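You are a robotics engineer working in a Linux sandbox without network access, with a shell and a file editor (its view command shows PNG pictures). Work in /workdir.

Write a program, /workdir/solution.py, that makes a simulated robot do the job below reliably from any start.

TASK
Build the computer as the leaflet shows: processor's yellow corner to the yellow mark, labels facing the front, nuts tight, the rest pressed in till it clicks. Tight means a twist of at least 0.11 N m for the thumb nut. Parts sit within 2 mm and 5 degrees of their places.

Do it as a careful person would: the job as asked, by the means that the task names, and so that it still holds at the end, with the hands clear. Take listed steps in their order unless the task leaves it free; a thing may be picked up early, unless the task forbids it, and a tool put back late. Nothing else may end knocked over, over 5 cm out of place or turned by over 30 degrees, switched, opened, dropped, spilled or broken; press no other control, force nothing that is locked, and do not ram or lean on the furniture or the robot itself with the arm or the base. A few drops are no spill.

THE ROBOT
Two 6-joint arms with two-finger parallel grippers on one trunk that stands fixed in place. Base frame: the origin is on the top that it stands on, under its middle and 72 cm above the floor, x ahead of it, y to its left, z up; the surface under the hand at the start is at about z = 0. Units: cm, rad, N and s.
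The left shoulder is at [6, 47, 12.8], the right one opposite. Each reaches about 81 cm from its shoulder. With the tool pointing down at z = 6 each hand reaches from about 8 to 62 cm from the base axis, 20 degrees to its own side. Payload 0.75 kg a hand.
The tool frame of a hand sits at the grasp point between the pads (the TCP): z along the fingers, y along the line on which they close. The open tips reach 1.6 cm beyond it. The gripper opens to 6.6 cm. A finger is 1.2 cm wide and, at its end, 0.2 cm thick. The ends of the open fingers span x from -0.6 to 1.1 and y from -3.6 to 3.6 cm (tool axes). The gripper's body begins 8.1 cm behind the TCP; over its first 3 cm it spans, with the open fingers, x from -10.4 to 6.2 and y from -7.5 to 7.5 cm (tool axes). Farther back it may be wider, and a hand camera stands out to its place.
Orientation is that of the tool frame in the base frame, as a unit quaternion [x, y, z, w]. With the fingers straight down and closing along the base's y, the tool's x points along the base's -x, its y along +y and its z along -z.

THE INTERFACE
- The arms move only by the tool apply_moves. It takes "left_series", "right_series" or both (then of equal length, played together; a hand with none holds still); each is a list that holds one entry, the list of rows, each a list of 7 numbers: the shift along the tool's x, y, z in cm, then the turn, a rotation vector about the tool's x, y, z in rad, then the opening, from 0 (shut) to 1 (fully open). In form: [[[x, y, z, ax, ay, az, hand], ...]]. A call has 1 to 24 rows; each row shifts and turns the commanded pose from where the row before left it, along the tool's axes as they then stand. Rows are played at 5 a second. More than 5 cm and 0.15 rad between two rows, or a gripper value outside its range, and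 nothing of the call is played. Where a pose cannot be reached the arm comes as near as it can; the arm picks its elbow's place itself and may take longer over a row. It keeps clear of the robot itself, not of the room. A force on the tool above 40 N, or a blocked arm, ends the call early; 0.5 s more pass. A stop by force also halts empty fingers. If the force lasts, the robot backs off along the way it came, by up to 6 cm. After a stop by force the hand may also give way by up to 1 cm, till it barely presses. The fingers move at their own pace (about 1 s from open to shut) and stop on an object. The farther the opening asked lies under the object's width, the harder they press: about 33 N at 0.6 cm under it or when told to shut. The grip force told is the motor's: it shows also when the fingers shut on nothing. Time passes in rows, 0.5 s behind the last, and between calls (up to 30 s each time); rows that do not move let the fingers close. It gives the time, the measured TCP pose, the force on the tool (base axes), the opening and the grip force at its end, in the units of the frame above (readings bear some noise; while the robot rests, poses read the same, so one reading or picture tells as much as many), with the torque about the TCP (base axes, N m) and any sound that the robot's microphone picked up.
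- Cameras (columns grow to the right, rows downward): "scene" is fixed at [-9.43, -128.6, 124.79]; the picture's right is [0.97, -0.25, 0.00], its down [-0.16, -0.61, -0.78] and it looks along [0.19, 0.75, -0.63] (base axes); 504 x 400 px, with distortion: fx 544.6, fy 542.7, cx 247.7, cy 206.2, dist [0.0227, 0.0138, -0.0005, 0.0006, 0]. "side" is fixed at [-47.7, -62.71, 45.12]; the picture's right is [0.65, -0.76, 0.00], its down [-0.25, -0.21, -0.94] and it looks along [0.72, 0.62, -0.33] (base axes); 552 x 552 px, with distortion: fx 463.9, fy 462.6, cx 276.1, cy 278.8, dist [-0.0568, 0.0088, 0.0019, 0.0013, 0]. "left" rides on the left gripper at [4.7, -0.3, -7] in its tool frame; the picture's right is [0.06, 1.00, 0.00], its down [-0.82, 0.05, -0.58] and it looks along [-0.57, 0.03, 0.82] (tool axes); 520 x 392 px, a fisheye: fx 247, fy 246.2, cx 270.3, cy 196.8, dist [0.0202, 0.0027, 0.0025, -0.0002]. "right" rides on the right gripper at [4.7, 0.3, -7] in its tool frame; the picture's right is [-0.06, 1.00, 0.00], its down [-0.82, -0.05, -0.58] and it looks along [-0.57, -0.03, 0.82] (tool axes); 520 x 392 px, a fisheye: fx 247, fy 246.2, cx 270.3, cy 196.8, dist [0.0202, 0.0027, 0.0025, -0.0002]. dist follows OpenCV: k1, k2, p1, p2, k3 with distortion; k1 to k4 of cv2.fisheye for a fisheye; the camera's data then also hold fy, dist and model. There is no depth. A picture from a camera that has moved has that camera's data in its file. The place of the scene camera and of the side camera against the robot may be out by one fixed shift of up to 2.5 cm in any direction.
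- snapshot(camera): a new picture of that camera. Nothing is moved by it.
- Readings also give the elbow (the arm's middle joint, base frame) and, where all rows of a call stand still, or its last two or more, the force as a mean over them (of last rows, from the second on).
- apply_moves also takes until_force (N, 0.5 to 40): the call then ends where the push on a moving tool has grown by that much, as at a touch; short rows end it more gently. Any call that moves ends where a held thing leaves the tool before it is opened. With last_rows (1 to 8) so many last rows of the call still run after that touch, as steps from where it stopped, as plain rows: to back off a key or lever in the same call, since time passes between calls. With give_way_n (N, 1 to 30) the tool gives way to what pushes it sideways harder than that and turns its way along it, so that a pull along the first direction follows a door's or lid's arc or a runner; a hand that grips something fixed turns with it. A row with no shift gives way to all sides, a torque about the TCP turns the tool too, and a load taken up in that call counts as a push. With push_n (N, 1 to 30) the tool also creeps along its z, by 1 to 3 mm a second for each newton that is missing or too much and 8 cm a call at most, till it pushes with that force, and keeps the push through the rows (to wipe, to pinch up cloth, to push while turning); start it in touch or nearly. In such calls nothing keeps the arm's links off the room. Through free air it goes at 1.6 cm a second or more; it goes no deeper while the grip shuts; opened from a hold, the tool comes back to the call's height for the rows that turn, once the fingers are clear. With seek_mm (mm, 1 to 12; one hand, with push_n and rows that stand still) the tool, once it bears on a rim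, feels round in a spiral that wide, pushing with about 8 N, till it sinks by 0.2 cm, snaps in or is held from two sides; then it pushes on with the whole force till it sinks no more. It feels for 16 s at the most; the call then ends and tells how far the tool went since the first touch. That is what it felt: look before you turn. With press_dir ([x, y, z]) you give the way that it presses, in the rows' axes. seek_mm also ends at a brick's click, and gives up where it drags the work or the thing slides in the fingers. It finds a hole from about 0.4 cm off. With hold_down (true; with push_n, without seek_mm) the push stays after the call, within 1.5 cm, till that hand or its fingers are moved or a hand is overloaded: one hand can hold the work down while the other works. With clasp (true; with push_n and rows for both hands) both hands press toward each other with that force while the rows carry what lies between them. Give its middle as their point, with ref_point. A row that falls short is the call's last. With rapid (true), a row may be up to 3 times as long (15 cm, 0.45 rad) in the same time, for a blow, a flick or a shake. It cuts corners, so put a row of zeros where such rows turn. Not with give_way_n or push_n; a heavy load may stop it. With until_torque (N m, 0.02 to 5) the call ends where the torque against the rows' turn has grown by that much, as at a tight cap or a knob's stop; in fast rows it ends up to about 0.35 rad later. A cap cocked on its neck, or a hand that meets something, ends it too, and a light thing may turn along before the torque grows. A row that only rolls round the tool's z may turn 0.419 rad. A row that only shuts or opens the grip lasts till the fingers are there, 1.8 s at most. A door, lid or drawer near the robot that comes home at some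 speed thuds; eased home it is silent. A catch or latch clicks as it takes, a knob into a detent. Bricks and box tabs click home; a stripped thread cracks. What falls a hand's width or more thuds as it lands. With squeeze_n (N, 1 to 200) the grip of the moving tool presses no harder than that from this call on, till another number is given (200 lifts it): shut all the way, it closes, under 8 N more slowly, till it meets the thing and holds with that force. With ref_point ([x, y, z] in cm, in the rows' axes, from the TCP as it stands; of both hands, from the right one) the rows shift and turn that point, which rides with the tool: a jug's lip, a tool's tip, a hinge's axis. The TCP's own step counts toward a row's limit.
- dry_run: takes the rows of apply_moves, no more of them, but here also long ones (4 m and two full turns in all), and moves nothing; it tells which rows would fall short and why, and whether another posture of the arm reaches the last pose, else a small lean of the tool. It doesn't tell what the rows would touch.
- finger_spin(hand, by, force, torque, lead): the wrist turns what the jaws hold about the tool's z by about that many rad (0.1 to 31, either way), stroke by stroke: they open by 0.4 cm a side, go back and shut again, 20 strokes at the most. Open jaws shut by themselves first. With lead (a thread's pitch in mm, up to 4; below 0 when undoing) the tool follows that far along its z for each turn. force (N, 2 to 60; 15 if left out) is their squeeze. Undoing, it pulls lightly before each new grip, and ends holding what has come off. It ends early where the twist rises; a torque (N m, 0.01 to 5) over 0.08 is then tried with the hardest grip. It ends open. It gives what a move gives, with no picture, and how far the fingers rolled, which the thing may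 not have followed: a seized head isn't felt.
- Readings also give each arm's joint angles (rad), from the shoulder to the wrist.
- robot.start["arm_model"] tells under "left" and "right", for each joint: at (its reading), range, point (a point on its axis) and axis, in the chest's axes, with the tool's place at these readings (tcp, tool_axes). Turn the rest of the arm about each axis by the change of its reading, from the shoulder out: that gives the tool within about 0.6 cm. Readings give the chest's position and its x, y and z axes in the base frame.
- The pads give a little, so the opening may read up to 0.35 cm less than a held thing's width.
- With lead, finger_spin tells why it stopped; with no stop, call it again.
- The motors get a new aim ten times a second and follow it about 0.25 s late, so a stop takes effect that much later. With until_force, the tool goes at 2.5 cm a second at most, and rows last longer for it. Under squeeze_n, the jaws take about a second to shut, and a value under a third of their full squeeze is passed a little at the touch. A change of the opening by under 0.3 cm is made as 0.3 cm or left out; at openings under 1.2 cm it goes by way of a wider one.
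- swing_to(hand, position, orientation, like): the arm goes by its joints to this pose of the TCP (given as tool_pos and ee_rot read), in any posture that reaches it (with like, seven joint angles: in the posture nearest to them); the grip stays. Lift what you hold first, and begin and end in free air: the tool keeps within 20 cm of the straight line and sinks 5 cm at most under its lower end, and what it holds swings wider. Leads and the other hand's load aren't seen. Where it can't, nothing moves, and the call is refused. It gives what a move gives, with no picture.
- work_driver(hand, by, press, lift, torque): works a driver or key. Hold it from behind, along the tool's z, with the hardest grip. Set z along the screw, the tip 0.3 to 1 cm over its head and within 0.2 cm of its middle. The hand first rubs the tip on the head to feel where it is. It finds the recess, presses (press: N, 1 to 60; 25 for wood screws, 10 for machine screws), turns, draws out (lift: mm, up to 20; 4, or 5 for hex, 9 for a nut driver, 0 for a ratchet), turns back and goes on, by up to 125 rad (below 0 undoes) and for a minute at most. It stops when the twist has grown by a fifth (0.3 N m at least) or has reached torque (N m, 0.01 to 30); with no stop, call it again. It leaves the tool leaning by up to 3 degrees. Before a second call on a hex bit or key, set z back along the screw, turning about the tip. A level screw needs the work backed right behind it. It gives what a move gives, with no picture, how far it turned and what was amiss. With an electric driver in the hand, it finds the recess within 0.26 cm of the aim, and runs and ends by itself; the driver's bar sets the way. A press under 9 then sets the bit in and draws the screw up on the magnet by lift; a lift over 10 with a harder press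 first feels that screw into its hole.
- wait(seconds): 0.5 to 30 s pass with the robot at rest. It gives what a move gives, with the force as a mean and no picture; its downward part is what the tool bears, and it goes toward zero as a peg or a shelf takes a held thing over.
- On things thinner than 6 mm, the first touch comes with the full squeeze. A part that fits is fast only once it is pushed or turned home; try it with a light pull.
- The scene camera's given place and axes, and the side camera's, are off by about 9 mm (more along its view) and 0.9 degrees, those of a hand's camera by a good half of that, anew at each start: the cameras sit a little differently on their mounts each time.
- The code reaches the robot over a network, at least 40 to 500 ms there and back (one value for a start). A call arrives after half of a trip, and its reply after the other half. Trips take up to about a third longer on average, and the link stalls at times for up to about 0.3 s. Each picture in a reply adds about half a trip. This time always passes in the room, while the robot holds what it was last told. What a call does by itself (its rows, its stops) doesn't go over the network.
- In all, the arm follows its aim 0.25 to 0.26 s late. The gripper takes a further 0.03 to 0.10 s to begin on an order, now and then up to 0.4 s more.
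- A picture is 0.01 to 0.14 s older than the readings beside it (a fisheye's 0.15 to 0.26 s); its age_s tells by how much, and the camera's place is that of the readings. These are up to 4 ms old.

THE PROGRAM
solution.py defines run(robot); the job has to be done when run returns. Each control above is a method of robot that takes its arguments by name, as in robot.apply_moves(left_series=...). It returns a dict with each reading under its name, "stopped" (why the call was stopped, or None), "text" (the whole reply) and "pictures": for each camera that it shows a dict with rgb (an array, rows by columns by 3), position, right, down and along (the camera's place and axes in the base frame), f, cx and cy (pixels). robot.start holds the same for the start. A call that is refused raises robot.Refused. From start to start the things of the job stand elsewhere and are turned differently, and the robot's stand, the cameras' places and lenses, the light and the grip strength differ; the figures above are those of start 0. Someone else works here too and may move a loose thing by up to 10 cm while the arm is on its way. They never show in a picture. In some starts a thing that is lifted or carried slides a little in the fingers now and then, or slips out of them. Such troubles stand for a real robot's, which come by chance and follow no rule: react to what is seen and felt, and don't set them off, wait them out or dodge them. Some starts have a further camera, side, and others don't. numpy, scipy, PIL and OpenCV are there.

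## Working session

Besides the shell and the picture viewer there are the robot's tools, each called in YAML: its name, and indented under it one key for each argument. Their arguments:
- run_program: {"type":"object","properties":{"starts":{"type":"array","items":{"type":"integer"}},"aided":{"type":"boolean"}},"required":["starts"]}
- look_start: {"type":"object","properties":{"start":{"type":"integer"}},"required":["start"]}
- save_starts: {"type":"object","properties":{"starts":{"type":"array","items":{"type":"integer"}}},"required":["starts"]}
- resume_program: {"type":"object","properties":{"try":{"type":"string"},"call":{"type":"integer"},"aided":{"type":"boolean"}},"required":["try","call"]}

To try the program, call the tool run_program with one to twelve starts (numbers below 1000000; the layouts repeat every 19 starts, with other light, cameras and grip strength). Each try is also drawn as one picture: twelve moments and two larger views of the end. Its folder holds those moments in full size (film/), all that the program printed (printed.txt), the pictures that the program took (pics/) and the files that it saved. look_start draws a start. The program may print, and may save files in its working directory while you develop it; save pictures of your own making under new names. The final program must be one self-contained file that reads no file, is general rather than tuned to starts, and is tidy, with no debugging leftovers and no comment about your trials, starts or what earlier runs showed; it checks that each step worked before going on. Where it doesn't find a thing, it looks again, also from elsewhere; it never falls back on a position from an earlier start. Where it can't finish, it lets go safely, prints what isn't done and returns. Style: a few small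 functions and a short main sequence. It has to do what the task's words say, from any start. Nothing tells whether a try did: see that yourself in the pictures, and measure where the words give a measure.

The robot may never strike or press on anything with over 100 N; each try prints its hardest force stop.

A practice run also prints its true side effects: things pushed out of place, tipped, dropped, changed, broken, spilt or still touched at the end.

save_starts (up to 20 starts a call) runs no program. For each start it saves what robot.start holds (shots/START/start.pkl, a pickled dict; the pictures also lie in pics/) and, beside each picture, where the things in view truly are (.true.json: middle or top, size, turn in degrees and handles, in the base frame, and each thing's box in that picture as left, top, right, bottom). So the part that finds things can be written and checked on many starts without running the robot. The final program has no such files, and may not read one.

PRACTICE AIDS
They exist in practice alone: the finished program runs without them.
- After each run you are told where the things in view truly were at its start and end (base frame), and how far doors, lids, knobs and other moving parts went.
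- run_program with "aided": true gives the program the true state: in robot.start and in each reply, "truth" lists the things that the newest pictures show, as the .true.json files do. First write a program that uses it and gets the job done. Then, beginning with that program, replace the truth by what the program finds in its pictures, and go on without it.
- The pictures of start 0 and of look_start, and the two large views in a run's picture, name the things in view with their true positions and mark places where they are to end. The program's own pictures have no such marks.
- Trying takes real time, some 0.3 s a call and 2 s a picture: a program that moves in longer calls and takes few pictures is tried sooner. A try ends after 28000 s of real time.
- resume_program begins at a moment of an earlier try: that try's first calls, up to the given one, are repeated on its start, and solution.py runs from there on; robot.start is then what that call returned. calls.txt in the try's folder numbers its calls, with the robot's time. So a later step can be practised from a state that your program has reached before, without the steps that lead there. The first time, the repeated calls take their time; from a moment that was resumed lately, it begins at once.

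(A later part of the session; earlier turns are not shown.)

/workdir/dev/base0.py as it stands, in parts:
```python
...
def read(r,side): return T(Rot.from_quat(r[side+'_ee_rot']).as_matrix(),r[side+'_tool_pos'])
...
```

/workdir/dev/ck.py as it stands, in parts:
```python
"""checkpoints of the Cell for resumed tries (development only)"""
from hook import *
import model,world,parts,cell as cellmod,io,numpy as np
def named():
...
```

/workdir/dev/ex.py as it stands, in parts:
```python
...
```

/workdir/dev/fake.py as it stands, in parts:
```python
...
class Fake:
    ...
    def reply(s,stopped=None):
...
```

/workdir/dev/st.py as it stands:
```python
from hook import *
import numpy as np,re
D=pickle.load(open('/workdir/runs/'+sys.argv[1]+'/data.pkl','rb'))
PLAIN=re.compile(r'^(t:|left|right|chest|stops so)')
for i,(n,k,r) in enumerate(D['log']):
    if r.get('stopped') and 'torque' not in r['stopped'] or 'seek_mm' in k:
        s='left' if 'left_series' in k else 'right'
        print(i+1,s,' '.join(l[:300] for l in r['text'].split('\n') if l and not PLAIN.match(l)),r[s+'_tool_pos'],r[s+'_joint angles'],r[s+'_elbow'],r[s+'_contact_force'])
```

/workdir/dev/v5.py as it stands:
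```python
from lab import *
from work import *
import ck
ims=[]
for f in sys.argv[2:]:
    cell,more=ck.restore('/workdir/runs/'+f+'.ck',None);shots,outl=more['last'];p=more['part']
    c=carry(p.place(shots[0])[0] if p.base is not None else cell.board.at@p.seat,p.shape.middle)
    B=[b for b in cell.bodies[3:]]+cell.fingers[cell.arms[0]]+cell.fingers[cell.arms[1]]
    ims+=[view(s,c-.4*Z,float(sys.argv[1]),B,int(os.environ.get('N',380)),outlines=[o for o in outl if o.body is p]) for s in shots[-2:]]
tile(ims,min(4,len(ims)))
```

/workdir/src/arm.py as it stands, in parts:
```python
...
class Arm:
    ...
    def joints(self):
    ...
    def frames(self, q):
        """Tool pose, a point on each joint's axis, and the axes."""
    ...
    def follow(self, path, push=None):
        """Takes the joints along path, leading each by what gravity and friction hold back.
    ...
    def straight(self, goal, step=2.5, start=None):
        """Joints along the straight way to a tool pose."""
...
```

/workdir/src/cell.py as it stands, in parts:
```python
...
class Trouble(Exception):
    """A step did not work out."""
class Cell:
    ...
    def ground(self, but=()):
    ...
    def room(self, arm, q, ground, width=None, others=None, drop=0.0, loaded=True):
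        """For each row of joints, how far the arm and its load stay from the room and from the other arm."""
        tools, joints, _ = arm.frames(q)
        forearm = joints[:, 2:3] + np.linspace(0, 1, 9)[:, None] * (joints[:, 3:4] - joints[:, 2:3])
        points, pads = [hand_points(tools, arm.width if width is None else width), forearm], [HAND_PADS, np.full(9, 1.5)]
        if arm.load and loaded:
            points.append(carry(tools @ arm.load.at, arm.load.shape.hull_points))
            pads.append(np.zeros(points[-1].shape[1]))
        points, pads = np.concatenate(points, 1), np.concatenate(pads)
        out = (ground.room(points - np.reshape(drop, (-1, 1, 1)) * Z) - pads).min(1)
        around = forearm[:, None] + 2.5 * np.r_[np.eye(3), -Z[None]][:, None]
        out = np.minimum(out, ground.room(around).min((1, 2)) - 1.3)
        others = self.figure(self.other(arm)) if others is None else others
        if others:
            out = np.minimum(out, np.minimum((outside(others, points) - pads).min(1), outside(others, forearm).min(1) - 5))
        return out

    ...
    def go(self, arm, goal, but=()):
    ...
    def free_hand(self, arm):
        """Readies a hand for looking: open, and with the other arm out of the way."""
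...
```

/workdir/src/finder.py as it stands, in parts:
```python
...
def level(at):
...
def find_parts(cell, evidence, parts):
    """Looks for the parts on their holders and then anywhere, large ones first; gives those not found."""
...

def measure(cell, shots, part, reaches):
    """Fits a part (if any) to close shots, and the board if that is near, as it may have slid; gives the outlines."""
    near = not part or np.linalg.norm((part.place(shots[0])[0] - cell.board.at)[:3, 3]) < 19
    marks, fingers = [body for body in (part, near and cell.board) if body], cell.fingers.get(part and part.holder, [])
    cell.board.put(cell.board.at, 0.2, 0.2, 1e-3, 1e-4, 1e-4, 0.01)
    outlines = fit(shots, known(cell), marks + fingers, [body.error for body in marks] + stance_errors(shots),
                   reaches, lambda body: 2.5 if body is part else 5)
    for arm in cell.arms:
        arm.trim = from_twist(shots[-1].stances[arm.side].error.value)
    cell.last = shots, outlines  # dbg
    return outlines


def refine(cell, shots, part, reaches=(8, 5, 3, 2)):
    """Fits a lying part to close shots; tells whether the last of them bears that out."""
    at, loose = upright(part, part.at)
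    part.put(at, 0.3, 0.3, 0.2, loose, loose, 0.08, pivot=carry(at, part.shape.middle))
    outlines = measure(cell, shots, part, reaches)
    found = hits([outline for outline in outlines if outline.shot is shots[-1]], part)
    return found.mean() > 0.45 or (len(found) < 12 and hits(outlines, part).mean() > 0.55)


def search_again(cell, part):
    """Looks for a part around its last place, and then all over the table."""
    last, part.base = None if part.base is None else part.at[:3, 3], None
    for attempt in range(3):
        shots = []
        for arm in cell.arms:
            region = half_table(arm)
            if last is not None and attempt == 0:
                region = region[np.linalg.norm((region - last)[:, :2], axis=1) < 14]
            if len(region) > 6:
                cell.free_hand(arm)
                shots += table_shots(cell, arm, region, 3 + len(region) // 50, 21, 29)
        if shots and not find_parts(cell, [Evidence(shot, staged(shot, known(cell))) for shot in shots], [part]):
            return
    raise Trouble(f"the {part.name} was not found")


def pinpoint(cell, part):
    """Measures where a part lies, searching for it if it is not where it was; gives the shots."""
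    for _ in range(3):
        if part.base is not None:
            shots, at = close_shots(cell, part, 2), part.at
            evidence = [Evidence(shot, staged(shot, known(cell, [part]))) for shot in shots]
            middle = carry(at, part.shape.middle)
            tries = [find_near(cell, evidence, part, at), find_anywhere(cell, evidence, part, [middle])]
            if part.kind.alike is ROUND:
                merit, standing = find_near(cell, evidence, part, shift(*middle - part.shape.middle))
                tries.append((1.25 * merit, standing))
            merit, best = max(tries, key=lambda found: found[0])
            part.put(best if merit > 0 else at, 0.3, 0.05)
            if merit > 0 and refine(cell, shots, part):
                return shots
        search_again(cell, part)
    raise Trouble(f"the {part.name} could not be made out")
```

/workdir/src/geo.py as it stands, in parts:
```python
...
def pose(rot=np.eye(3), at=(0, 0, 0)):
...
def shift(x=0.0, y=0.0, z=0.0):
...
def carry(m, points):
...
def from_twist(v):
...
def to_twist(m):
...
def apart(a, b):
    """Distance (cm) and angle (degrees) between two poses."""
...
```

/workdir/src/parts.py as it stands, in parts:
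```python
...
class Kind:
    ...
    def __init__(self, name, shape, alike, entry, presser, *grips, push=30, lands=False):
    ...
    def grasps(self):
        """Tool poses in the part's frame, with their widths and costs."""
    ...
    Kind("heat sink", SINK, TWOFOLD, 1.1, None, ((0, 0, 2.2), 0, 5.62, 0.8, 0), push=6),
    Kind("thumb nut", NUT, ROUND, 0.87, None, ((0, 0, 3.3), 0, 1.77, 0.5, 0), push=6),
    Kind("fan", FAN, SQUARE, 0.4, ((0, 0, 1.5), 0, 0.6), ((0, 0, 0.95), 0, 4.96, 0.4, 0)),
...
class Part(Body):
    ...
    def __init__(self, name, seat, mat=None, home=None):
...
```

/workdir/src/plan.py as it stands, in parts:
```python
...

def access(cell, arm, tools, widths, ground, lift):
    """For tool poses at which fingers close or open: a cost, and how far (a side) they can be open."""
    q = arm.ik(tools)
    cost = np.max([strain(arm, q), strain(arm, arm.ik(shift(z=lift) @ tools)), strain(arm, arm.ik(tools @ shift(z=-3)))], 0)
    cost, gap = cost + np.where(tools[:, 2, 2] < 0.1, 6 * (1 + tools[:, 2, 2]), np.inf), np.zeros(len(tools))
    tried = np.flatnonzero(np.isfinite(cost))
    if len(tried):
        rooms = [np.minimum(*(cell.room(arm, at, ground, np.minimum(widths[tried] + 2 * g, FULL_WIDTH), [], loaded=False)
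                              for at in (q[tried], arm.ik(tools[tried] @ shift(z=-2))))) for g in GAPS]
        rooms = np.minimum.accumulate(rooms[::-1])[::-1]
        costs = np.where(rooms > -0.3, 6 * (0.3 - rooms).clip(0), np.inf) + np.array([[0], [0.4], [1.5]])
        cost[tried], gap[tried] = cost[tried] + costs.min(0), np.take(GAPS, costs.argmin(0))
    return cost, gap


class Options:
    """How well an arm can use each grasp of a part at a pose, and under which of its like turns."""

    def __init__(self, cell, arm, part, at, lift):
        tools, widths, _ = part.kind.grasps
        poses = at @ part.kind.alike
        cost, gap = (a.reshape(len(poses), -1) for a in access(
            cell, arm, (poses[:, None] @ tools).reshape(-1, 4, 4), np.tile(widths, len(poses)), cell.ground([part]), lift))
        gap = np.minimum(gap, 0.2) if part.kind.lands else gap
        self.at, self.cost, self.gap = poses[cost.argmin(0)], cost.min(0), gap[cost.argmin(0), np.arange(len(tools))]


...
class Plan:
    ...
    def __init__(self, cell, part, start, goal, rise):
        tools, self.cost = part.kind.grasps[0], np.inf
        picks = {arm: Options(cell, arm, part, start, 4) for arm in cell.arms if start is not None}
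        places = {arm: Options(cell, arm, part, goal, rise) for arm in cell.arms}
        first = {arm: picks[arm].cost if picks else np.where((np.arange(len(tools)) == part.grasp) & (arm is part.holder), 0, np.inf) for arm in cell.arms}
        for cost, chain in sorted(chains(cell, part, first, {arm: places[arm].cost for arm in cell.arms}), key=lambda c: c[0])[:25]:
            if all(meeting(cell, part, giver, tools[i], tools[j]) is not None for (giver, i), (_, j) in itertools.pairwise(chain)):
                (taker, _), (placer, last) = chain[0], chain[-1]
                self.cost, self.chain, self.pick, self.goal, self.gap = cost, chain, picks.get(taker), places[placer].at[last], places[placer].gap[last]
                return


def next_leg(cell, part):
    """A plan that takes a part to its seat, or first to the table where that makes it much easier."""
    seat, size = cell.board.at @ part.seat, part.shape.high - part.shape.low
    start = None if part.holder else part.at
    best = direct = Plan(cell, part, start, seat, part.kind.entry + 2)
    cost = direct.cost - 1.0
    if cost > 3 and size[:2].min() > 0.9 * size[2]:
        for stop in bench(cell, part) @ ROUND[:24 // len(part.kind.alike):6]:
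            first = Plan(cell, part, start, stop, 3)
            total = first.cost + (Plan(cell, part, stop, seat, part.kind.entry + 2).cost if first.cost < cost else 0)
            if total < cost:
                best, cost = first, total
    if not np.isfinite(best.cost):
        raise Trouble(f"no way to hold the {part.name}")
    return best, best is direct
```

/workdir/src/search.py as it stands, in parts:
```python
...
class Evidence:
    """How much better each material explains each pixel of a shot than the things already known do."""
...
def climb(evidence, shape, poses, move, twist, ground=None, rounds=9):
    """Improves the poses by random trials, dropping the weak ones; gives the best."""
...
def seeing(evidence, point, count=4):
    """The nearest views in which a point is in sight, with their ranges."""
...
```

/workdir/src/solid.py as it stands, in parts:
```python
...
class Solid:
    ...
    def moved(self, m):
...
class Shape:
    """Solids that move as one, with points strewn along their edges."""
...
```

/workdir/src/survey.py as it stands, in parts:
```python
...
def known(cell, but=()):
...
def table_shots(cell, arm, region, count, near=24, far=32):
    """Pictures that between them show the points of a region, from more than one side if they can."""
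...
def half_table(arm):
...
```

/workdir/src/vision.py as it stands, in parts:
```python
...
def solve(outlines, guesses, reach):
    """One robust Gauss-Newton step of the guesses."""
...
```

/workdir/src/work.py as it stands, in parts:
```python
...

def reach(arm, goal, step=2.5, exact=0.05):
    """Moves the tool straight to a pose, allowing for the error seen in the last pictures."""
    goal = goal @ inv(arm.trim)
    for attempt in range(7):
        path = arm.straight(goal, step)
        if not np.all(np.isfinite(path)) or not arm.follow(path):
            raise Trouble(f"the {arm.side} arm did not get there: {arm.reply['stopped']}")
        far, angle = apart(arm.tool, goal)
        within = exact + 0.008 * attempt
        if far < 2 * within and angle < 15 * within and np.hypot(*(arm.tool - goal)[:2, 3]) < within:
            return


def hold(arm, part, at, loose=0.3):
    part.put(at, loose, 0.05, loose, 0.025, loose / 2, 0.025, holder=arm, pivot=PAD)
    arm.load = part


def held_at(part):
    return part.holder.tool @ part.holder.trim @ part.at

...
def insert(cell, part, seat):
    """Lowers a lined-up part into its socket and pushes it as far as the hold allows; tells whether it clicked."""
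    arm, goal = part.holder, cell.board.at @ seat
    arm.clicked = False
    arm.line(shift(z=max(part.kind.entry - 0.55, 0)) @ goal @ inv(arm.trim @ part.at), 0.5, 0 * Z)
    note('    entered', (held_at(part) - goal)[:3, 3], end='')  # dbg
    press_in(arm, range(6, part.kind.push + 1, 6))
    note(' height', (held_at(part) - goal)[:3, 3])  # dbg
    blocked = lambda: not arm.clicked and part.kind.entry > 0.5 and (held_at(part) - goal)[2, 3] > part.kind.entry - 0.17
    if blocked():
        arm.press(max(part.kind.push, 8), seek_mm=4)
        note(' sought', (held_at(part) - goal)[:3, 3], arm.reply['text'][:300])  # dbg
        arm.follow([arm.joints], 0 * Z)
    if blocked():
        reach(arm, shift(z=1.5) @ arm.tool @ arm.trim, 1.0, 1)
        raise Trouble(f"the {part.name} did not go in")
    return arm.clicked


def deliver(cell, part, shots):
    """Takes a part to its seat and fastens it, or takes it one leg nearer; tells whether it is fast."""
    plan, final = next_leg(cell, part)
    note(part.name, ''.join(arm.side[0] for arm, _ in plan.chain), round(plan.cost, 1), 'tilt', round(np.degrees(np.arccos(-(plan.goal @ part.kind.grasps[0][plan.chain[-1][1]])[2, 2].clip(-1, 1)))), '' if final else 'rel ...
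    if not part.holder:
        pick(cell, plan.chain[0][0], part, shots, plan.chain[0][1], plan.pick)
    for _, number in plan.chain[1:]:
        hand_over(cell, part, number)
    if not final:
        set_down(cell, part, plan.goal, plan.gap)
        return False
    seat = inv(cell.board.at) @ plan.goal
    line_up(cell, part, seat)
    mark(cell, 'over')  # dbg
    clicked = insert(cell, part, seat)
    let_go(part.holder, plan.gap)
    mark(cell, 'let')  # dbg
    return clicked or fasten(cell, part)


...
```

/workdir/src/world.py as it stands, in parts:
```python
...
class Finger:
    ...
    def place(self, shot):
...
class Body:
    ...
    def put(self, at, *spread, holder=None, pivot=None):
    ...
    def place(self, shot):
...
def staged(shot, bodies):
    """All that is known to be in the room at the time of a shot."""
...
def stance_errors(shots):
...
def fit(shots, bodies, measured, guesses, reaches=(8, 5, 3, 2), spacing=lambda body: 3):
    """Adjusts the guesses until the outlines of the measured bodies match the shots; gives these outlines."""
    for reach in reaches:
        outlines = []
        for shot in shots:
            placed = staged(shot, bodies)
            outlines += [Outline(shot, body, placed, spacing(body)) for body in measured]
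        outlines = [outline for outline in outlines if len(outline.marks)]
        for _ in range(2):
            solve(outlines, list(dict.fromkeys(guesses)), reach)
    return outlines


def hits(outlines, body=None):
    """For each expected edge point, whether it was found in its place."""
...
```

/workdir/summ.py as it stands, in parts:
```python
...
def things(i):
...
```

View /workdir/runs/028_start14/film.png

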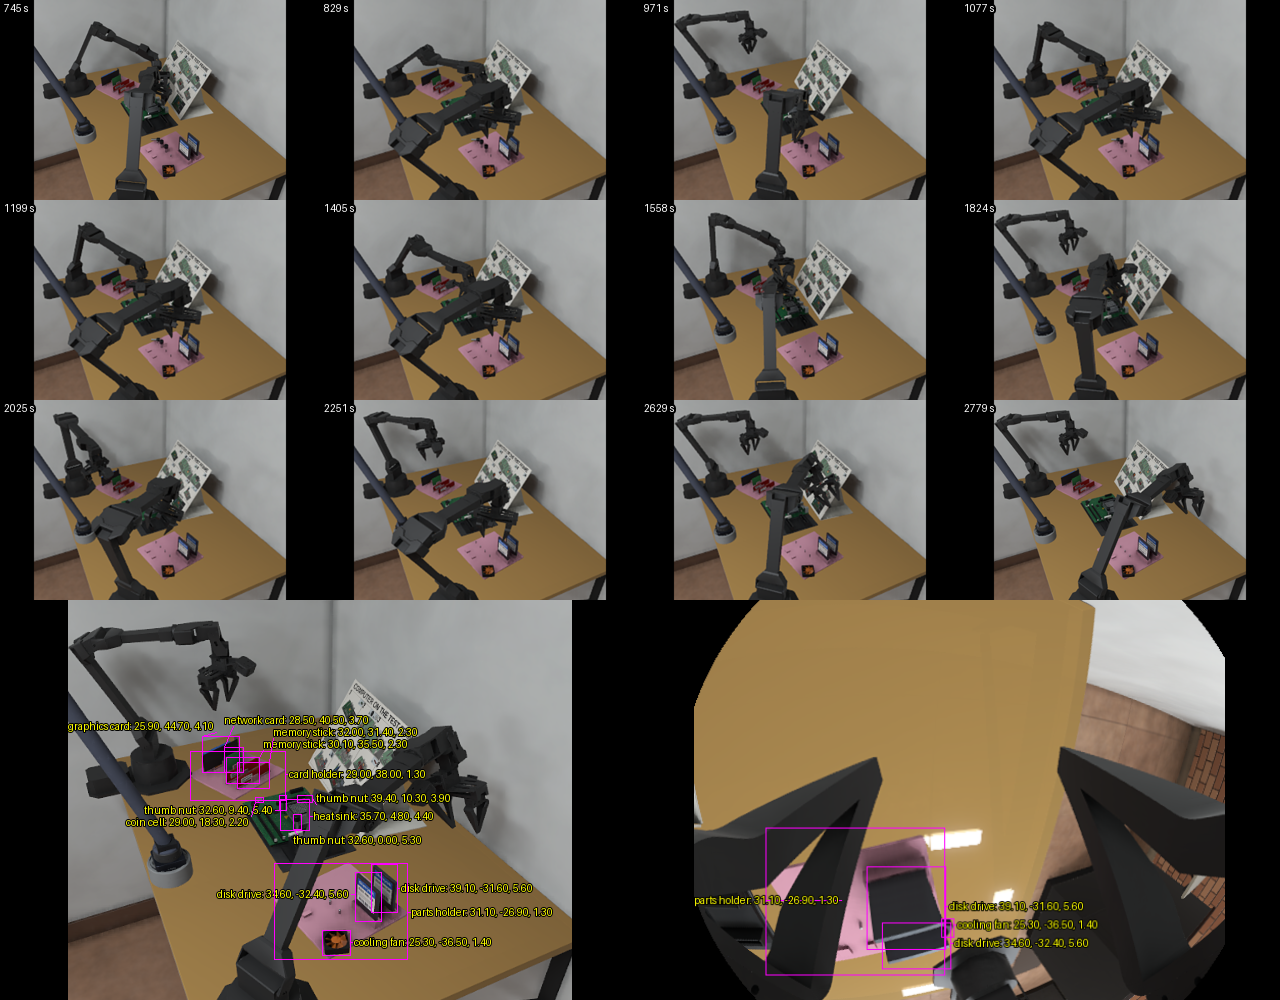

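```bash
cd /workdir; cat summ.py | head -30; python summ.py | cut -c1-420 | head -40
```

```text
import json,pickle,glob,numpy as np
def things(i):
    out={}
    for f in glob.glob(f'shots/{i}/pics/*.true.json'):
        for x in json.load(open(f))['things']: out[(x['name'],tuple(x['centre']))]=x
    return list(out.values())
if __name__=='__main__':
  for nm in ['mainboard frame','processor','coin cell','heat sink','cooling fan','beeper','network card','graphics card','thumb nut']:
    print('==',nm)
    for i in range(19):
        xs=[x for x in things(i) if x['name']==nm]
        if nm=='thumb nut': xs=[x for x in xs if x['tilt']>3]
        if xs: print(i,'; '.join(f"{x['centre']} y{x['yaw']:.0f} t{x['tilt']} z{x['foot_top_z']}" for x in xs))
  print(set(x['name'] for i in range(19) for x in things(i)))
  for i in range(19):
    print(i,[ (x['name'],x['centre'],x['size'],x['yaw']) for x in things(i) if 'holder' in x['name'] or 'leaf' in x['name']], list(pickle.load(open(f'shots/{i}/start.pkl','rb'))['pictures']))
== mainboard frame
0 [28.8, 4.0, 2.5] y-90 t0 z[0.0, 5.0]
1 [33.8, 4.0, 2.5] y-90 t0 z[0.0, 5.0]
2 [33.8, 4.0, 2.5] y-90 t0 z[0.0, 5.0]
3 [33.8, 4.0, 2.5] y-90 t0 z[0.0, 5.0]
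4 [33.8, 4.0, 2.5] y-90 t0 z[0.0, 5.0]
5 [33.8, 4.0, 2.5] y-90 t0 z[0.0, 5.0]
7 [33.8, 4.0, 2.5] y-90 t0 z[0.0, 5.0]
8 [33.8, 4.0, 2.5] y-90 t0 z[0.0, 5.0]
9 [33.8, 4.0, 2.5] y-90 t0 z[0.0, 5.0]
12 [33.8, 4.0, 2.5] y-90 t0 z[0.0, 5.0]
13 [33.8, 4.0, 2.5] y-90 t0 z[0.0, 5.0]
14 [33.8, 4.0, 2.5] y-90 t0 z[0.0, 5.0]
15 [28.8, -1.0, 2.5] y-90 t0 z[0.0, 5.0]
16 [33.8, 4.0, 2.5] y-90 t0 z[0.0, 5.0]
17 [33.8, 4.0, 2.5] y-90 t0 z[0.0, 5.0]
18 [33.8, 4.0, 2.5] y-90 t0 z[0.0, 5.0]
== processor
0 [23.2, -18.5, 1.5] y-13 t0 z[1.3, 1.7]
1 [28.3, -19.8, 1.5] y-13 t0 z[1.3, 1.7]
2 [28.2, -21.1, 1.5] y-9 t0 z[1.3, 1.7]
3 [27.3, -19.5, 1.5] y-10 t0 z[1.3, 1.7]
4 [25.0, -20.4, 1.5] y-7 t0 z[1.3, 1.7]
5 [27.3, -19.5, 1.5] y-10 t0 z[1.3, 1.7]
6 [22.3, -24.5, 1.5] y-10 t0 z[1.3, 1.7]
7 [28.1, -18.5, 1.5] y-10 t0 z[1.3, 1.7]
8 [25.8, -21.4, 1.5] y-6 t0 z[1.3, 1.7]
9 [27.2, -24.0, 1.5] y-9 t0 z[1.3, 1.7]
10 [30.9, -19.4, 1.5] y-20 t0 z[1.3, 1.7]
11 [21.2, -18.5, 1.5] y-11 t0 z[1.3, 1.7]
12 [28.2, -18.7, 1.5] y-8 t0 z[1.3, 1.7]
13 [20.3, -19.3, 1.5] y-10 t0 z[1.3, 1.7]
14 [23.1, -21.8, 1.5] y-1 t0 z[1.3, 1.7]
15 [21.1, -24.5, 1.5] y-12 t0 z[1.3, 1.7]
16 [23.0, -18.1, 1.5] y-11 t0 z[1.3, 1.7]
17 [29.8, -18.5, 1.5] y-13 t0 z[1.3, 1.7]
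18 [30.3, -18.3, 1.5] y-12 t0 z[1.3, 1.7]
== coin cell
0 [22.9, -23.3, 1.5] y-93 t0 z[1.3, 1.6]
1 [27.9, -24.5, 1.5] y-93 t0 z[1.3, 1.6]
```

```bash
cd /workdir; python - <<'E'
from summ import *
for i in range(19):
    T=things(i);f=lambda x:f"{x['centre'][0]:.0f},{x['centre'][1]:.0f},{x['centre'][2]:.1f} y{x['yaw']:.0f} t{x['tilt']}"
    print(i,'|'.join(x['name'][:4]+' '+f(x) for x in sorted(T,key=lambda x:x['name']) if x['name'] in('heat sink','cooling fan','beeper') or x['tilt']>3))
E
```

```text
0 beep 15,-30,0.6 y24 t0|cool 9,-20,0.8 y-150 t0|heat 45,-32,1.8 y-60 t2|netw 24,41,1.7 y160 t90
1 beep 14,-33,0.6 y-143 t0|cool 25,-33,1.4 y-4 t0|heat 50,-27,1.8 y70 t2|netw 48,28,0.6 y128 t90
2 beep 12,-31,0.6 y-145 t0|cool 14,-18,0.8 y150 t0|heat 44,-21,2.3 y-76 t0|netw 47,14,0.4 y89 t90
3 beep 23,-39,0.6 y93 t0|cool 58,-23,0.8 y94 t0|heat 8,-21,1.7 y41 t0|netw 27,42,1.0 y-51 t90
4 beep 49,-35,0.6 y21 t0|cool 12,-19,0.8 y-57 t0|heat 28,-40,1.8 y-95 t3|netw 38,36,0.6 y26 t98
5 beep 17,4,0.6 y-113 t0|cool 7,-22,0.8 y-74 t0|heat 54,-30,1.7 y116 t0|netw 48,42,0.8 y44 t90|thum 34,-16,1.5 y-114 t90
6 beep 42,-37,0.6 y91 t91|cool 51,-35,0.8 y138 t0|heat 20,-47,1.7 y-179 t0|netw 45,24,0.4 y-76 t90|thum 26,-40,1.5 y-125 t90
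7 beep 33,-41,0.6 y145 t0|cool 27,-32,1.4 y-166 t0|heat 49,-37,1.8 y-82 t2|netw 22,52,0.4 y71 t90
8 beep 30,-35,1.2 y-166 t0|cool 12,-20,0.8 y-61 t0|heat 61,-24,1.7 y21 t0|netw 26,48,0.4 y-4 t90|thum 34,-39,1.0 y-109 t94
9 beep 15,0,0.6 y-128 t0|cool 47,-39,1.2 y-88 t11|heat 11,-28,1.7 y-90 t0|netw 47,6,0.4 y88 t90
10 beep 14,-28,0.6 y64 t0|cool 28,-32,1.4 y151 t0|heat 53,-29,1.8 y-45 t2|netw 29,42,1.0 y158 t90|thum 33,-38,1.0 y-130 t93
11 beep 17,-42,0.6 y-127 t0|cool 10,5,0.8 y-104 t0|heat 44,-27,1.8 y-63 t2|netw 31,40,2.9 y-94 t32|thum 27,-16,1.5 y-37 t90
12 beep 52,-38,0.6 y45 t0|cool 9,-30,0.8 y159 t0|heat 25,-43,1.7 y26 t0|netw 16,19,0.4 y160 t90|thum 34,-15,1.5 y58 t90
13 beep 26,-41,0.6 y-36 t0|cool 35,-46,0.8 y108 t0|heat 34,-22,2.3 y-87 t0|netw 28,46,0.5 y147 t94
14 beep 16,-2,0.6 y178 t0|cool 26,-37,1.4 y-22 t0|heat 53,-39,1.7 y47 t0|thum 29,-17,1.5 y155 t90
15 beep 6,-9,0.6 y59 t0|cool 39,-24,1.4 y1 t0|heat 52,-33,1.7 y179 t0|netw 53,24,0.4 y-122 t90|thum 26,-42,1.5 y-152 t90
16 beep 45,-29,0.6 y168 t0|cool 53,-33,0.8 y180 t0|heat 15,-32,1.8 y-13 t2|netw 39,29,1.0 y24 t107|thum 28,-31,1.5 y-79 t90
17 beep 19,-23,0.6 y-117 t0|cool 38,-44,0.8 y85 t0|heat 43,-22,2.3 y-90 t0|netw 34,41,2.3 y125 t51|thum 35,-15,1.5 y28 t90|thum 34,-30,1.5 y102 t90
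18 beep 17,-8,0.6 y-48 t0|cool 50,-43,0.8 y-86 t0|heat 44,-21,2.3 y-89 t0|netw 18,30,0.9 y-135 t90|thum 38,-41,0.9 y64 t90
```

```bash
cd /workdir; cat > dev/sub.py <<'E'
def sub(f,a,b,n=1):
    s=open('/workdir/src/'+f).read(); assert a in s,(f,a); open('/workdir/src/'+f,'w').write(s.replace(a,b,n))
def cut(f,a,b,new):
    s=open('/workdir/src/'+f).read(); i=s.index(a); j=s.index(b,i) if b else len(s); open('/workdir/src/'+f,'w').write(s[:i]+new+s[j:])
E
cd dev; python - <<'E'
from sub import *
cut('work.py',"    blocked = lambda","        reach(arm, shift(z=1.5)","    if not arm.clicked and part.kind.entry > 0.5 and (held_at(part) - goal)[2, 3] > part.kind.entry - 0.17:\n")
sub('cell.py',"""        around = forearm[:, None] + 2.5""","""        corner = joints[:, 2] + 0.2 * np.cross(joints[:, 2] - joints[:, 1], axes[:, 1])
        around = np.concatenate([forearm, corner[:, None]], 1)[:, None] + 2.5""")
sub('cell.py',"tools, joints, _ = arm.frames(q)","tools, joints, axes = arm.frames(q)")
sub('plan.py',"""    cost = direct.cost - 1.0
    if cost > 3 and size[:2].min() > 0.9 * size[2]:""","""    cost = direct.cost - 1.0 + 20 * (part.shape is NUT and direct.steepness < 0.9)
    if cost > 3 and (size[:2].min() > 0.9 * size[2] or part.shape is NUT):""")
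sub('plan.py',"tools, self.cost = part.kind.grasps[0], np.inf","tools, self.cost, self.steepness = part.kind.grasps[0], np.inf, 0")
sub('plan.py',"places[placer].gap[last]\n","places[placer].gap[last]\n                self.steepness = -(self.goal @ tools[last])[2, 2]\n")
sub('work.py',"round(np.degrees(np.arccos(-(plan.goal @ part.kind.grasps[0][plan.chain[-1][1]])[2, 2].clip(-1, 1))))","round(np.degrees(np.arccos(min(plan.steepness, 1))))")
E
cd ..; cat > solution.py <<'E'
import sys; sys.path.insert(0,'/workdir/dev')
from ex import *
def run(robot): go(robot,'027_start14/in6',796,range(7,11))
E
```

```text
(no output)
```

resume_program:
  try: "027_start14"
  call: 796

```text
start 14: the program ran to its end; ended at 1629 s after 94 calls; force stops 1, the hardest at 47 N; side effects: none; picture: runs/029_start14/film.png
truly, at the start (base frame, cm): processor middle [23.1, -21.8, 1.5], turned -1.0 degrees; heat sink middle [53.3, -38.7, 1.7], turned 47.0 degrees; thumb nut middle [28.7, -17.2, 1.5], turned 155.0 degrees; thumb nut middle [29.3, -22.3, 2.6], turned -81.0 degrees; thumb nut middle [29.8, -25.8, 2.6], turned -81.0 degrees; thumb nut middle [30.4, -29.2, 2.6], turned -81.0 degrees; cooling fan middle [25.5, -36.6, 1.4], turned -22.0 degrees; memory stick middle [30.1, 35.5, 2.3], turned 25.0 degrees; memory stick middle [32.0, 31.4, 2.3], turned 25.0 degrees; graphics card middle [25.9, 44.7, 4.1], turned -65.0 degrees; network card middle [28.5, 40.5, 3.7], turned -65.0 degrees; disk drive middle [34.9, -32.6, 5.6], turned -81.0 degrees; disk drive middle [39.5, -31.8, 5.6], turned -81.0 degrees; coin cell middle [23.8, -26.5, 1.5], turned -81.0 degrees; beeper middle [16.3, -2.4, 0.6], turned 178.0 degrees; mainboard frame middle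 [33.8, 4.0, 2.5], turned -90.0 degrees
truly, at the end (base frame, cm): heat sink middle [35.7, 4.8, 4.4], turned 90.0 degrees; thumb nut middle [14.3, -0.1, 2.0], turned -56.0 degrees; thumb nut middle [32.6, 0.0, 5.3], turned 105.0 degrees; thumb nut middle [32.6, 9.4, 5.4], turned 58.0 degrees; thumb nut middle [38.6, 0.0, 5.3], turned -101.0 degrees; cooling fan middle [22.1, -34.4, 1.4], turned -27.0 degrees; memory stick middle [30.1, 35.5, 2.3], turned 25.0 degrees; memory stick middle [32.0, 31.4, 2.3], turned 25.0 degrees; graphics card middle [25.9, 44.7, 4.1], turned -65.0 degrees; network card middle [28.5, 40.5, 3.7], turned -65.0 degrees; disk drive middle [31.9, -31.0, 5.6], turned -85.0 degrees; disk drive middle [36.4, -30.6, 5.6], turned -85.0 degrees; coin cell middle [29.0, 18.3, 2.2], turned -85.0 degrees; beeper middle [25.8, 13.7, 2.6], turned -121.0 degrees; mainboard frame middle [33.8, 4.0, 2.5], turned -90.0 degrees; card holder middle [29.0, 38.0, 1.3], turned -65.0 degrees
thumb nut r 6.8 tilt 70 relay
    width 2.13
thumb nut: trying again, as the thumb nut was missed
thumb nut r 5.3 tilt 70 relay
thumb nut: trying again, as the right arm did not get there: stopped in row 2 (right hand): the force on the tool passed its limit at 47 N (the readings are from after the stop); the commanded pose is now the measured one
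thumb nut r 4.7 tilt 50 relay
    width 2.16
thumb nut: trying again, as the thumb nut was missed
thumb nut r 4.7 tilt 50 relay
Traceback (most recent call last):
  File "/workdir/dev/ex.py", line 22, in go
    for k in ks: CUR[0]=k;install(cell,cell.parts[k]);MARK(cell,'in')
                          ~~~~~~~^^^^^^^^^^^^^^^^^^^^
  File "/workdir/src/work.py", line 329, in install
    raise Trouble(f"the {part.name} could not be built in")
cell.Trouble: the thumb nut could not be built in
```

```bash
cd /workdir; cat runs/029_start14/ck.txt; python dev/st.py 029_start14; cd dev; N=300 python v5.py 4 029_start14/trouble7 029_start14/trouble7b 029_start14/trouble7c 029_start14/end7
```

```text
trouble7 817
trouble7b 834
trouble7c 854
end7 890
38 right stopped in row 2 (right hand): the force on the tool passed its limit at 47 N (the readings are from after the stop); the commanded pose is now the measured one [30.99, -17.7, 2.75] [0.686, 0.368, 0.0, 1.82, 0.389, 1.14, 1.035] [18.7, -36.59, 38.69] [0.5, 1.2, 1.9]
```

View /workdir/tmp/m.png

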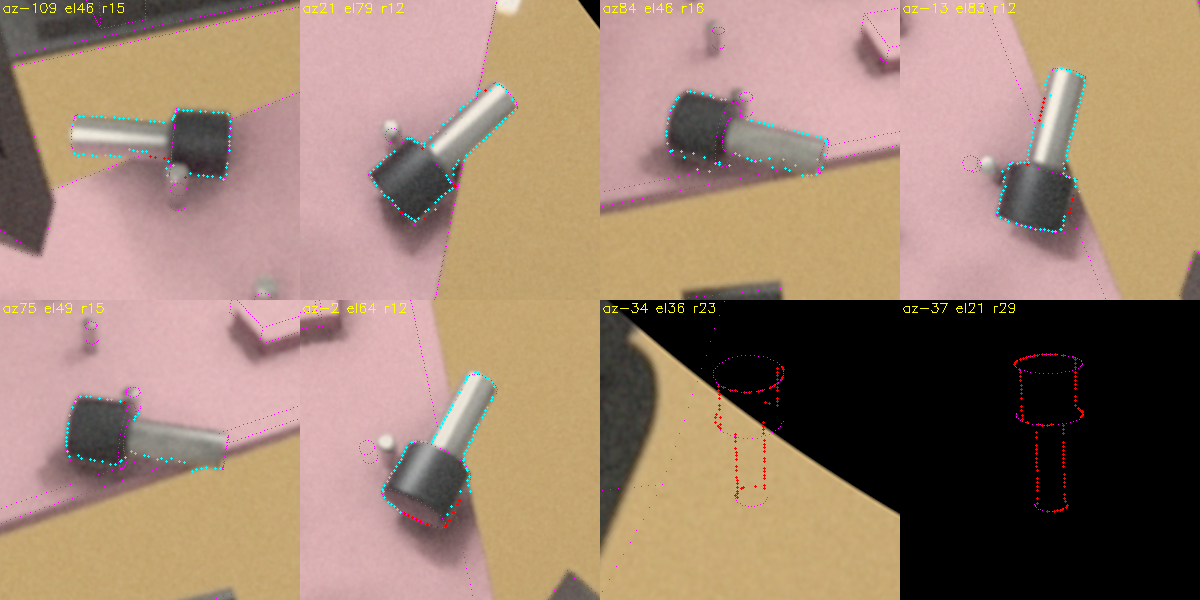

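```bash
cd /workdir/dev; python - <<'E'
from sub import *
# blocked hand
cut('work.py',"def reach(","def hold(",'''def reach(arm, goal, step=2.5, exact=0.05):
    """Moves the tool straight to a pose, allowing for the error seen in the last pictures."""
    goal, bias, far = goal @ inv(arm.trim), arm.bias, np.inf
    for attempt in range(7):
        path, before = arm.straight(goal, step), far
        if not np.all(np.isfinite(path)):
            raise Trouble(f"the {arm.side} arm cannot reach that far")
        played = arm.follow(path)
        far, angle = apart(arm.tool, goal)
        if not played or (far > 0.7 * before and before > 0.33):
            note('    blocked', attempt, before, far, (arm.tool - goal)[:3, 3], arm.reply['stopped'])  # dbg
            arm.bias = bias
            arm.follow([arm.joints], 0 * Z)
            raise Trouble(f"the {arm.side} hand was held up")
        within = exact + 0.008 * attempt
        if far < 2 * within and angle < 15 * within and np.hypot(*(arm.tool - goal)[:2, 3]) < within:
            return


''')
sub('parts.py',"((0, 0, 3.3), 0, 1.77, 0.5, 0), push=6)","((0, 0, 3.3), 0, 1.77, 0.5, 0), ((0, 0, 3.3), 0, 1.77, 0.2, 0.7), push=6)")
sub('plan.py','''def access(cell, arm, tools, widths, ground, lift):
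    """For tool poses at which fingers close or open: a cost, and how far (a side) they can be open."""''','''def access(cell, arm, tools, widths, ground, lift, touch=0.3):
    """For tool poses at which fingers close or open: a cost, and how far (a side) they can be open.

    The hand must be able to rise by lift; touch is how much too low the tips may be for what is under them.
    """''')
sub('plan.py',"6 * (0.3 - rooms).clip(0), np.inf)","6 * (0.3 - rooms).clip(0) + 50 * (-rooms - touch).clip(0), np.inf)")
sub('plan.py',"def __init__(self, cell, arm, part, at, lift):","def __init__(self, cell, arm, part, at, lift, touch):")
sub('plan.py',"cell.ground([part]), lift))","cell.ground([part]), lift, touch))")
sub('plan.py',"Options(cell, arm, part, start, 4)","Options(cell, arm, part, start, 4, 0)")
sub('plan.py',"Options(cell, arm, part, goal, rise)","Options(cell, arm, part, goal, rise, 0.3)")
cut('finder.py',"def measure(","def refine(",'''def riders(cell, carrier, at):
    """The loose parts that lie on the board or a holder, when that is at a pose."""
    return [part for part in cell.parts if part.base is not None and not part.holder
            and np.all(np.abs(carry(inv(at) @ part.at, part.shape.middle)[:2]) < carrier.shape.high[:2])]


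def take_along(cell, carrier, before, but=None):
    for part in riders(cell, carrier, before):
        if part is not but:
            part.put(carrier.at @ inv(before) @ part.at, 0.3, 0.05)


def measure(cell, shots, part, reaches):
    """Fits a part (if any) to close shots, and the board or holder next to it, which may have slid; gives the outlines."""
    spot = part.place(shots[0])[0] if part else cell.board.at
    near = {body: body.at for body in (cell.board, cell.tray, cell.rack) if np.linalg.norm((spot - body.at)[:2, 3]) < 19}
    for body, at in near.items():
        body.put(at, 0.2, 0.2, 1e-3, 1e-4, 1e-4, 0.01)
    marks, fingers = [body for body in (part, *near) if body], cell.fingers.get(part and part.holder, [])
    outlines = fit(shots, known(cell), marks + fingers, [body.error for body in marks] + stance_errors(shots),
                   reaches, lambda body: 2.5 if body is part else 5)
    for body, at in near.items():
        take_along(cell, body, at, part)
    for arm in cell.arms:
        arm.trim = from_twist(shots[-1].stances[arm.side].error.value)
    cell.last = shots, outlines  # dbg
    return outlines


''')
cut('finder.py',"def search_again(","def pinpoint(",'''def find_again(cell, shots, carrier):
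    """Finds the board or a holder anew if the shots show that it has left its place."""
    found = hits(fit(shots, known(cell), [carrier], stance_errors(shots), (3,), lambda body: 8))
    note('    carrier', carrier.name, len(found), found.mean().round(2))  # dbg
    if len(found) < 120 or found.mean() > 0.5:
        return
    before, load = carrier.at, riders(cell, carrier, carrier.at)
    full = Shape(*carrier.shape.solids, *[solid.moved(inv(before) @ part.at) for part in load for solid in part.shape.solids])
    views = seeing([Evidence(shot, staged(shot, known(cell, load + [carrier]))) for shot in shots], before[:3, 3] + 3 * Z, 5)
    x, y, yaw = np.mgrid[-10.5:11:1.5, -10.5:11:1.5, -0.45:0.5:0.15].reshape(3, -1)
    carrier.put(level(climb(views, full, before @ pose(rot(2, yaw), np.c_[x, y, 0 * x]), 0.7, (0.005, 0.005, 0.06))), 1, 1, 1e-3, 1e-4, 1e-4, 0.1)
    again = hits(fit(shots, known(cell, load), [carrier], [carrier.error], (10, 6, 4, 3), lambda body: 8))
    note('    moved', to_twist(inv(before) @ carrier.at), again.mean().round(2))  # dbg
    if again.sum() < 1.3 * found.sum():
        carrier.put(before, 1)
    take_along(cell, carrier, before)


def search_again(cell, part):
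    """Looks for a part around its last place, and then all over the table."""
    last, part.base = None if part.base is None else part.at[:3, 3], None
    for attempt in range(3):
        shots = []
        for arm in cell.arms:
            region = half_table(arm)
            if last is not None and attempt == 0:
                region = region[np.linalg.norm((region - last)[:, :2], axis=1) < 14]
            if len(region) > 6:
                cell.free_hand(arm)
                shots += table_shots(cell, arm, region, 3 + len(region) // 50, 21, 29)
        for carrier in (cell.board, cell.tray, cell.rack) if shots else ():
            find_again(cell, shots, carrier)
        if shots and not find_parts(cell, [Evidence(shot, staged(shot, known(cell))) for shot in shots], [part]):
            return
    raise Trouble(f"the {part.name} was not found")


''')
sub('world.py',"""        for _ in range(2):
            solve(""","""        for _ in range(2):
            solve(""")
E
cd ..; cat > solution.py <<'E'
import sys; sys.path.insert(0,'/workdir/dev')
from ex import *
def run(robot): go(robot,'029_start14/end7',890,range(7,11))
E
```

```text
(no output)
```

resume_program:
  try: "029_start14"
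  call: 890

```text
start 14: the program ran to its end; ended at 1816 s after 107 calls; force stops 1, the hardest at 47 N; side effects: pc nut is still touched; picture: runs/030_start14/film.png
truly, at the start (base frame, cm): processor middle [23.1, -21.8, 1.5], turned -1.0 degrees; heat sink middle [53.3, -38.7, 1.7], turned 47.0 degrees; thumb nut middle [28.7, -17.2, 1.5], turned 155.0 degrees; thumb nut middle [29.3, -22.3, 2.6], turned -81.0 degrees; thumb nut middle [29.8, -25.8, 2.6], turned -81.0 degrees; thumb nut middle [30.4, -29.2, 2.6], turned -81.0 degrees; cooling fan middle [25.5, -36.6, 1.4], turned -22.0 degrees; memory stick middle [30.1, 35.5, 2.3], turned 25.0 degrees; memory stick middle [32.0, 31.4, 2.3], turned 25.0 degrees; graphics card middle [25.9, 44.7, 4.1], turned -65.0 degrees; network card middle [28.5, 40.5, 3.7], turned -65.0 degrees; disk drive middle [34.9, -32.6, 5.6], turned -81.0 degrees; disk drive middle [39.5, -31.8, 5.6], turned -81.0 degrees; coin cell middle [23.8, -26.5, 1.5], turned -81.0 degrees; beeper middle [16.3, -2.4, 0.6], turned 178.0 degrees; mainboard frame middle [33.8, 4.0, 2.5], turned -90.0 degrees
truly, at the end (base frame, cm): heat sink middle [35.7, 4.8, 4.4], turned 90.0 degrees; thumb nut middle [38.6, 9.3, 7.9], turned -102.0 degrees; thumb nut middle [32.6, 0.0, 5.3], turned 105.0 degrees; thumb nut middle [32.6, 9.4, 5.4], turned 58.0 degrees; thumb nut middle [38.6, 0.0, 5.3], turned -101.0 degrees; cooling fan middle [22.1, -34.4, 1.4], turned -27.0 degrees; memory stick middle [30.1, 35.5, 2.3], turned 25.0 degrees; memory stick middle [32.0, 31.4, 2.3], turned 25.0 degrees; graphics card middle [25.9, 44.7, 4.1], turned -65.0 degrees; network card middle [28.5, 40.5, 3.7], turned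 -65.0 degrees; disk drive middle [31.9, -31.0, 5.6], turned -85.0 degrees; disk drive middle [36.4, -30.6, 5.6], turned -85.0 degrees; coin cell middle [29.0, 18.3, 2.2], turned -85.0 degrees; beeper middle [25.8, 13.7, 2.6], turned -121.0 degrees; mainboard frame middle [33.8, 4.0, 2.5], turned -90.0 degrees; leaflet middle [58.6, 11.8, 13.3], turned -96.0 degrees
thumb nut l 0.0 tilt 0 
    blocked 1 0.7036512554926888 0.6532388404759937 [ 0.03  0.19 -0.63] None
thumb nut: trying again, as the left hand was held up
thumb nut l 0.0 tilt 0 
    blocked 2 0.385177092520588 0.29620385172040836 [ 0.01  0.07 -0.29] None
thumb nut: trying again, as the left hand was held up
thumb nut l 0.0 tilt 0 
    searched 0.28 0.29 [-0.22 -0.2  -0.04 -0.   -0.11  0.07]
  lined 3 0.47 [-0.02 -0.06 -0.14] [-0.8  0.   0.2] tip [0.03 0.03 2.77]
    entered [ 0.16 -0.1   0.94]    6N 4.98 10   height [ 0.43 -0.46  0.94]
thumb nut: trying again, as the thumb nut did not go in
thumb nut l 0.0 tilt 0 
    searched 0.15 0.21 [ 0.18  0.27 -0.32 -0.04 -0.15 -0.1 ]
thumb nut: trying again, as the thumb nut is not seen in the hand
Traceback (most recent call last):
  File "/workdir/dev/ex.py", line 22, in go
    for k in ks: CUR[0]=k;install(cell,cell.parts[k]);MARK(cell,'in')
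                          ~~~~~~~^^^^^^^^^^^^^^^^^^^^
  File "/workdir/src/work.py", line 335, in install
    raise Trouble(f"the {part.name} could not be built in")
cell.Trouble: the thumb nut could not be built in
```

```bash
cd /workdir; cat runs/030_start14/ck.txt | tr '\n' ' '; cat dev/lg.py; cd dev; python v5.py 3 030_start14/over7 030_start14/end7
```

```text
trouble7 911 trouble7b 928 over7 986 trouble7c 990 trouble7d 997 end7 997 from lab import *
from work import *
import ck
BASE=int(os.environ.get("B",0))
run,ckn,side,a,b=sys.argv[1:6]
cell,more=ck.restore(f'/workdir/runs/{run}/{ckn}.ck',None);D=pickle.load(open(f'/workdir/runs/{run}/data.pkl','rb'));arm=[x for x in cell.arms if x.side==side][0]
for i,(n,k,r) in enumerate(D['log']):
    if int(a)<=i+BASE<int(b) and 't' in r and n!='wait' and (n!='apply_moves' or side+'_series' in k):
        arm.take(r);print(i+1+BASE,n[:5],len(k.get(side+'_series',[[]])[0]),(carry(arm.tool,TIP)).round(2),round(arm.width,2),np.round(r[side+'_contact_force']),r['stopped'] or '',[l for l in r['text'].split('\n') if 'sound' in l or 'heard' in l] or '')
```

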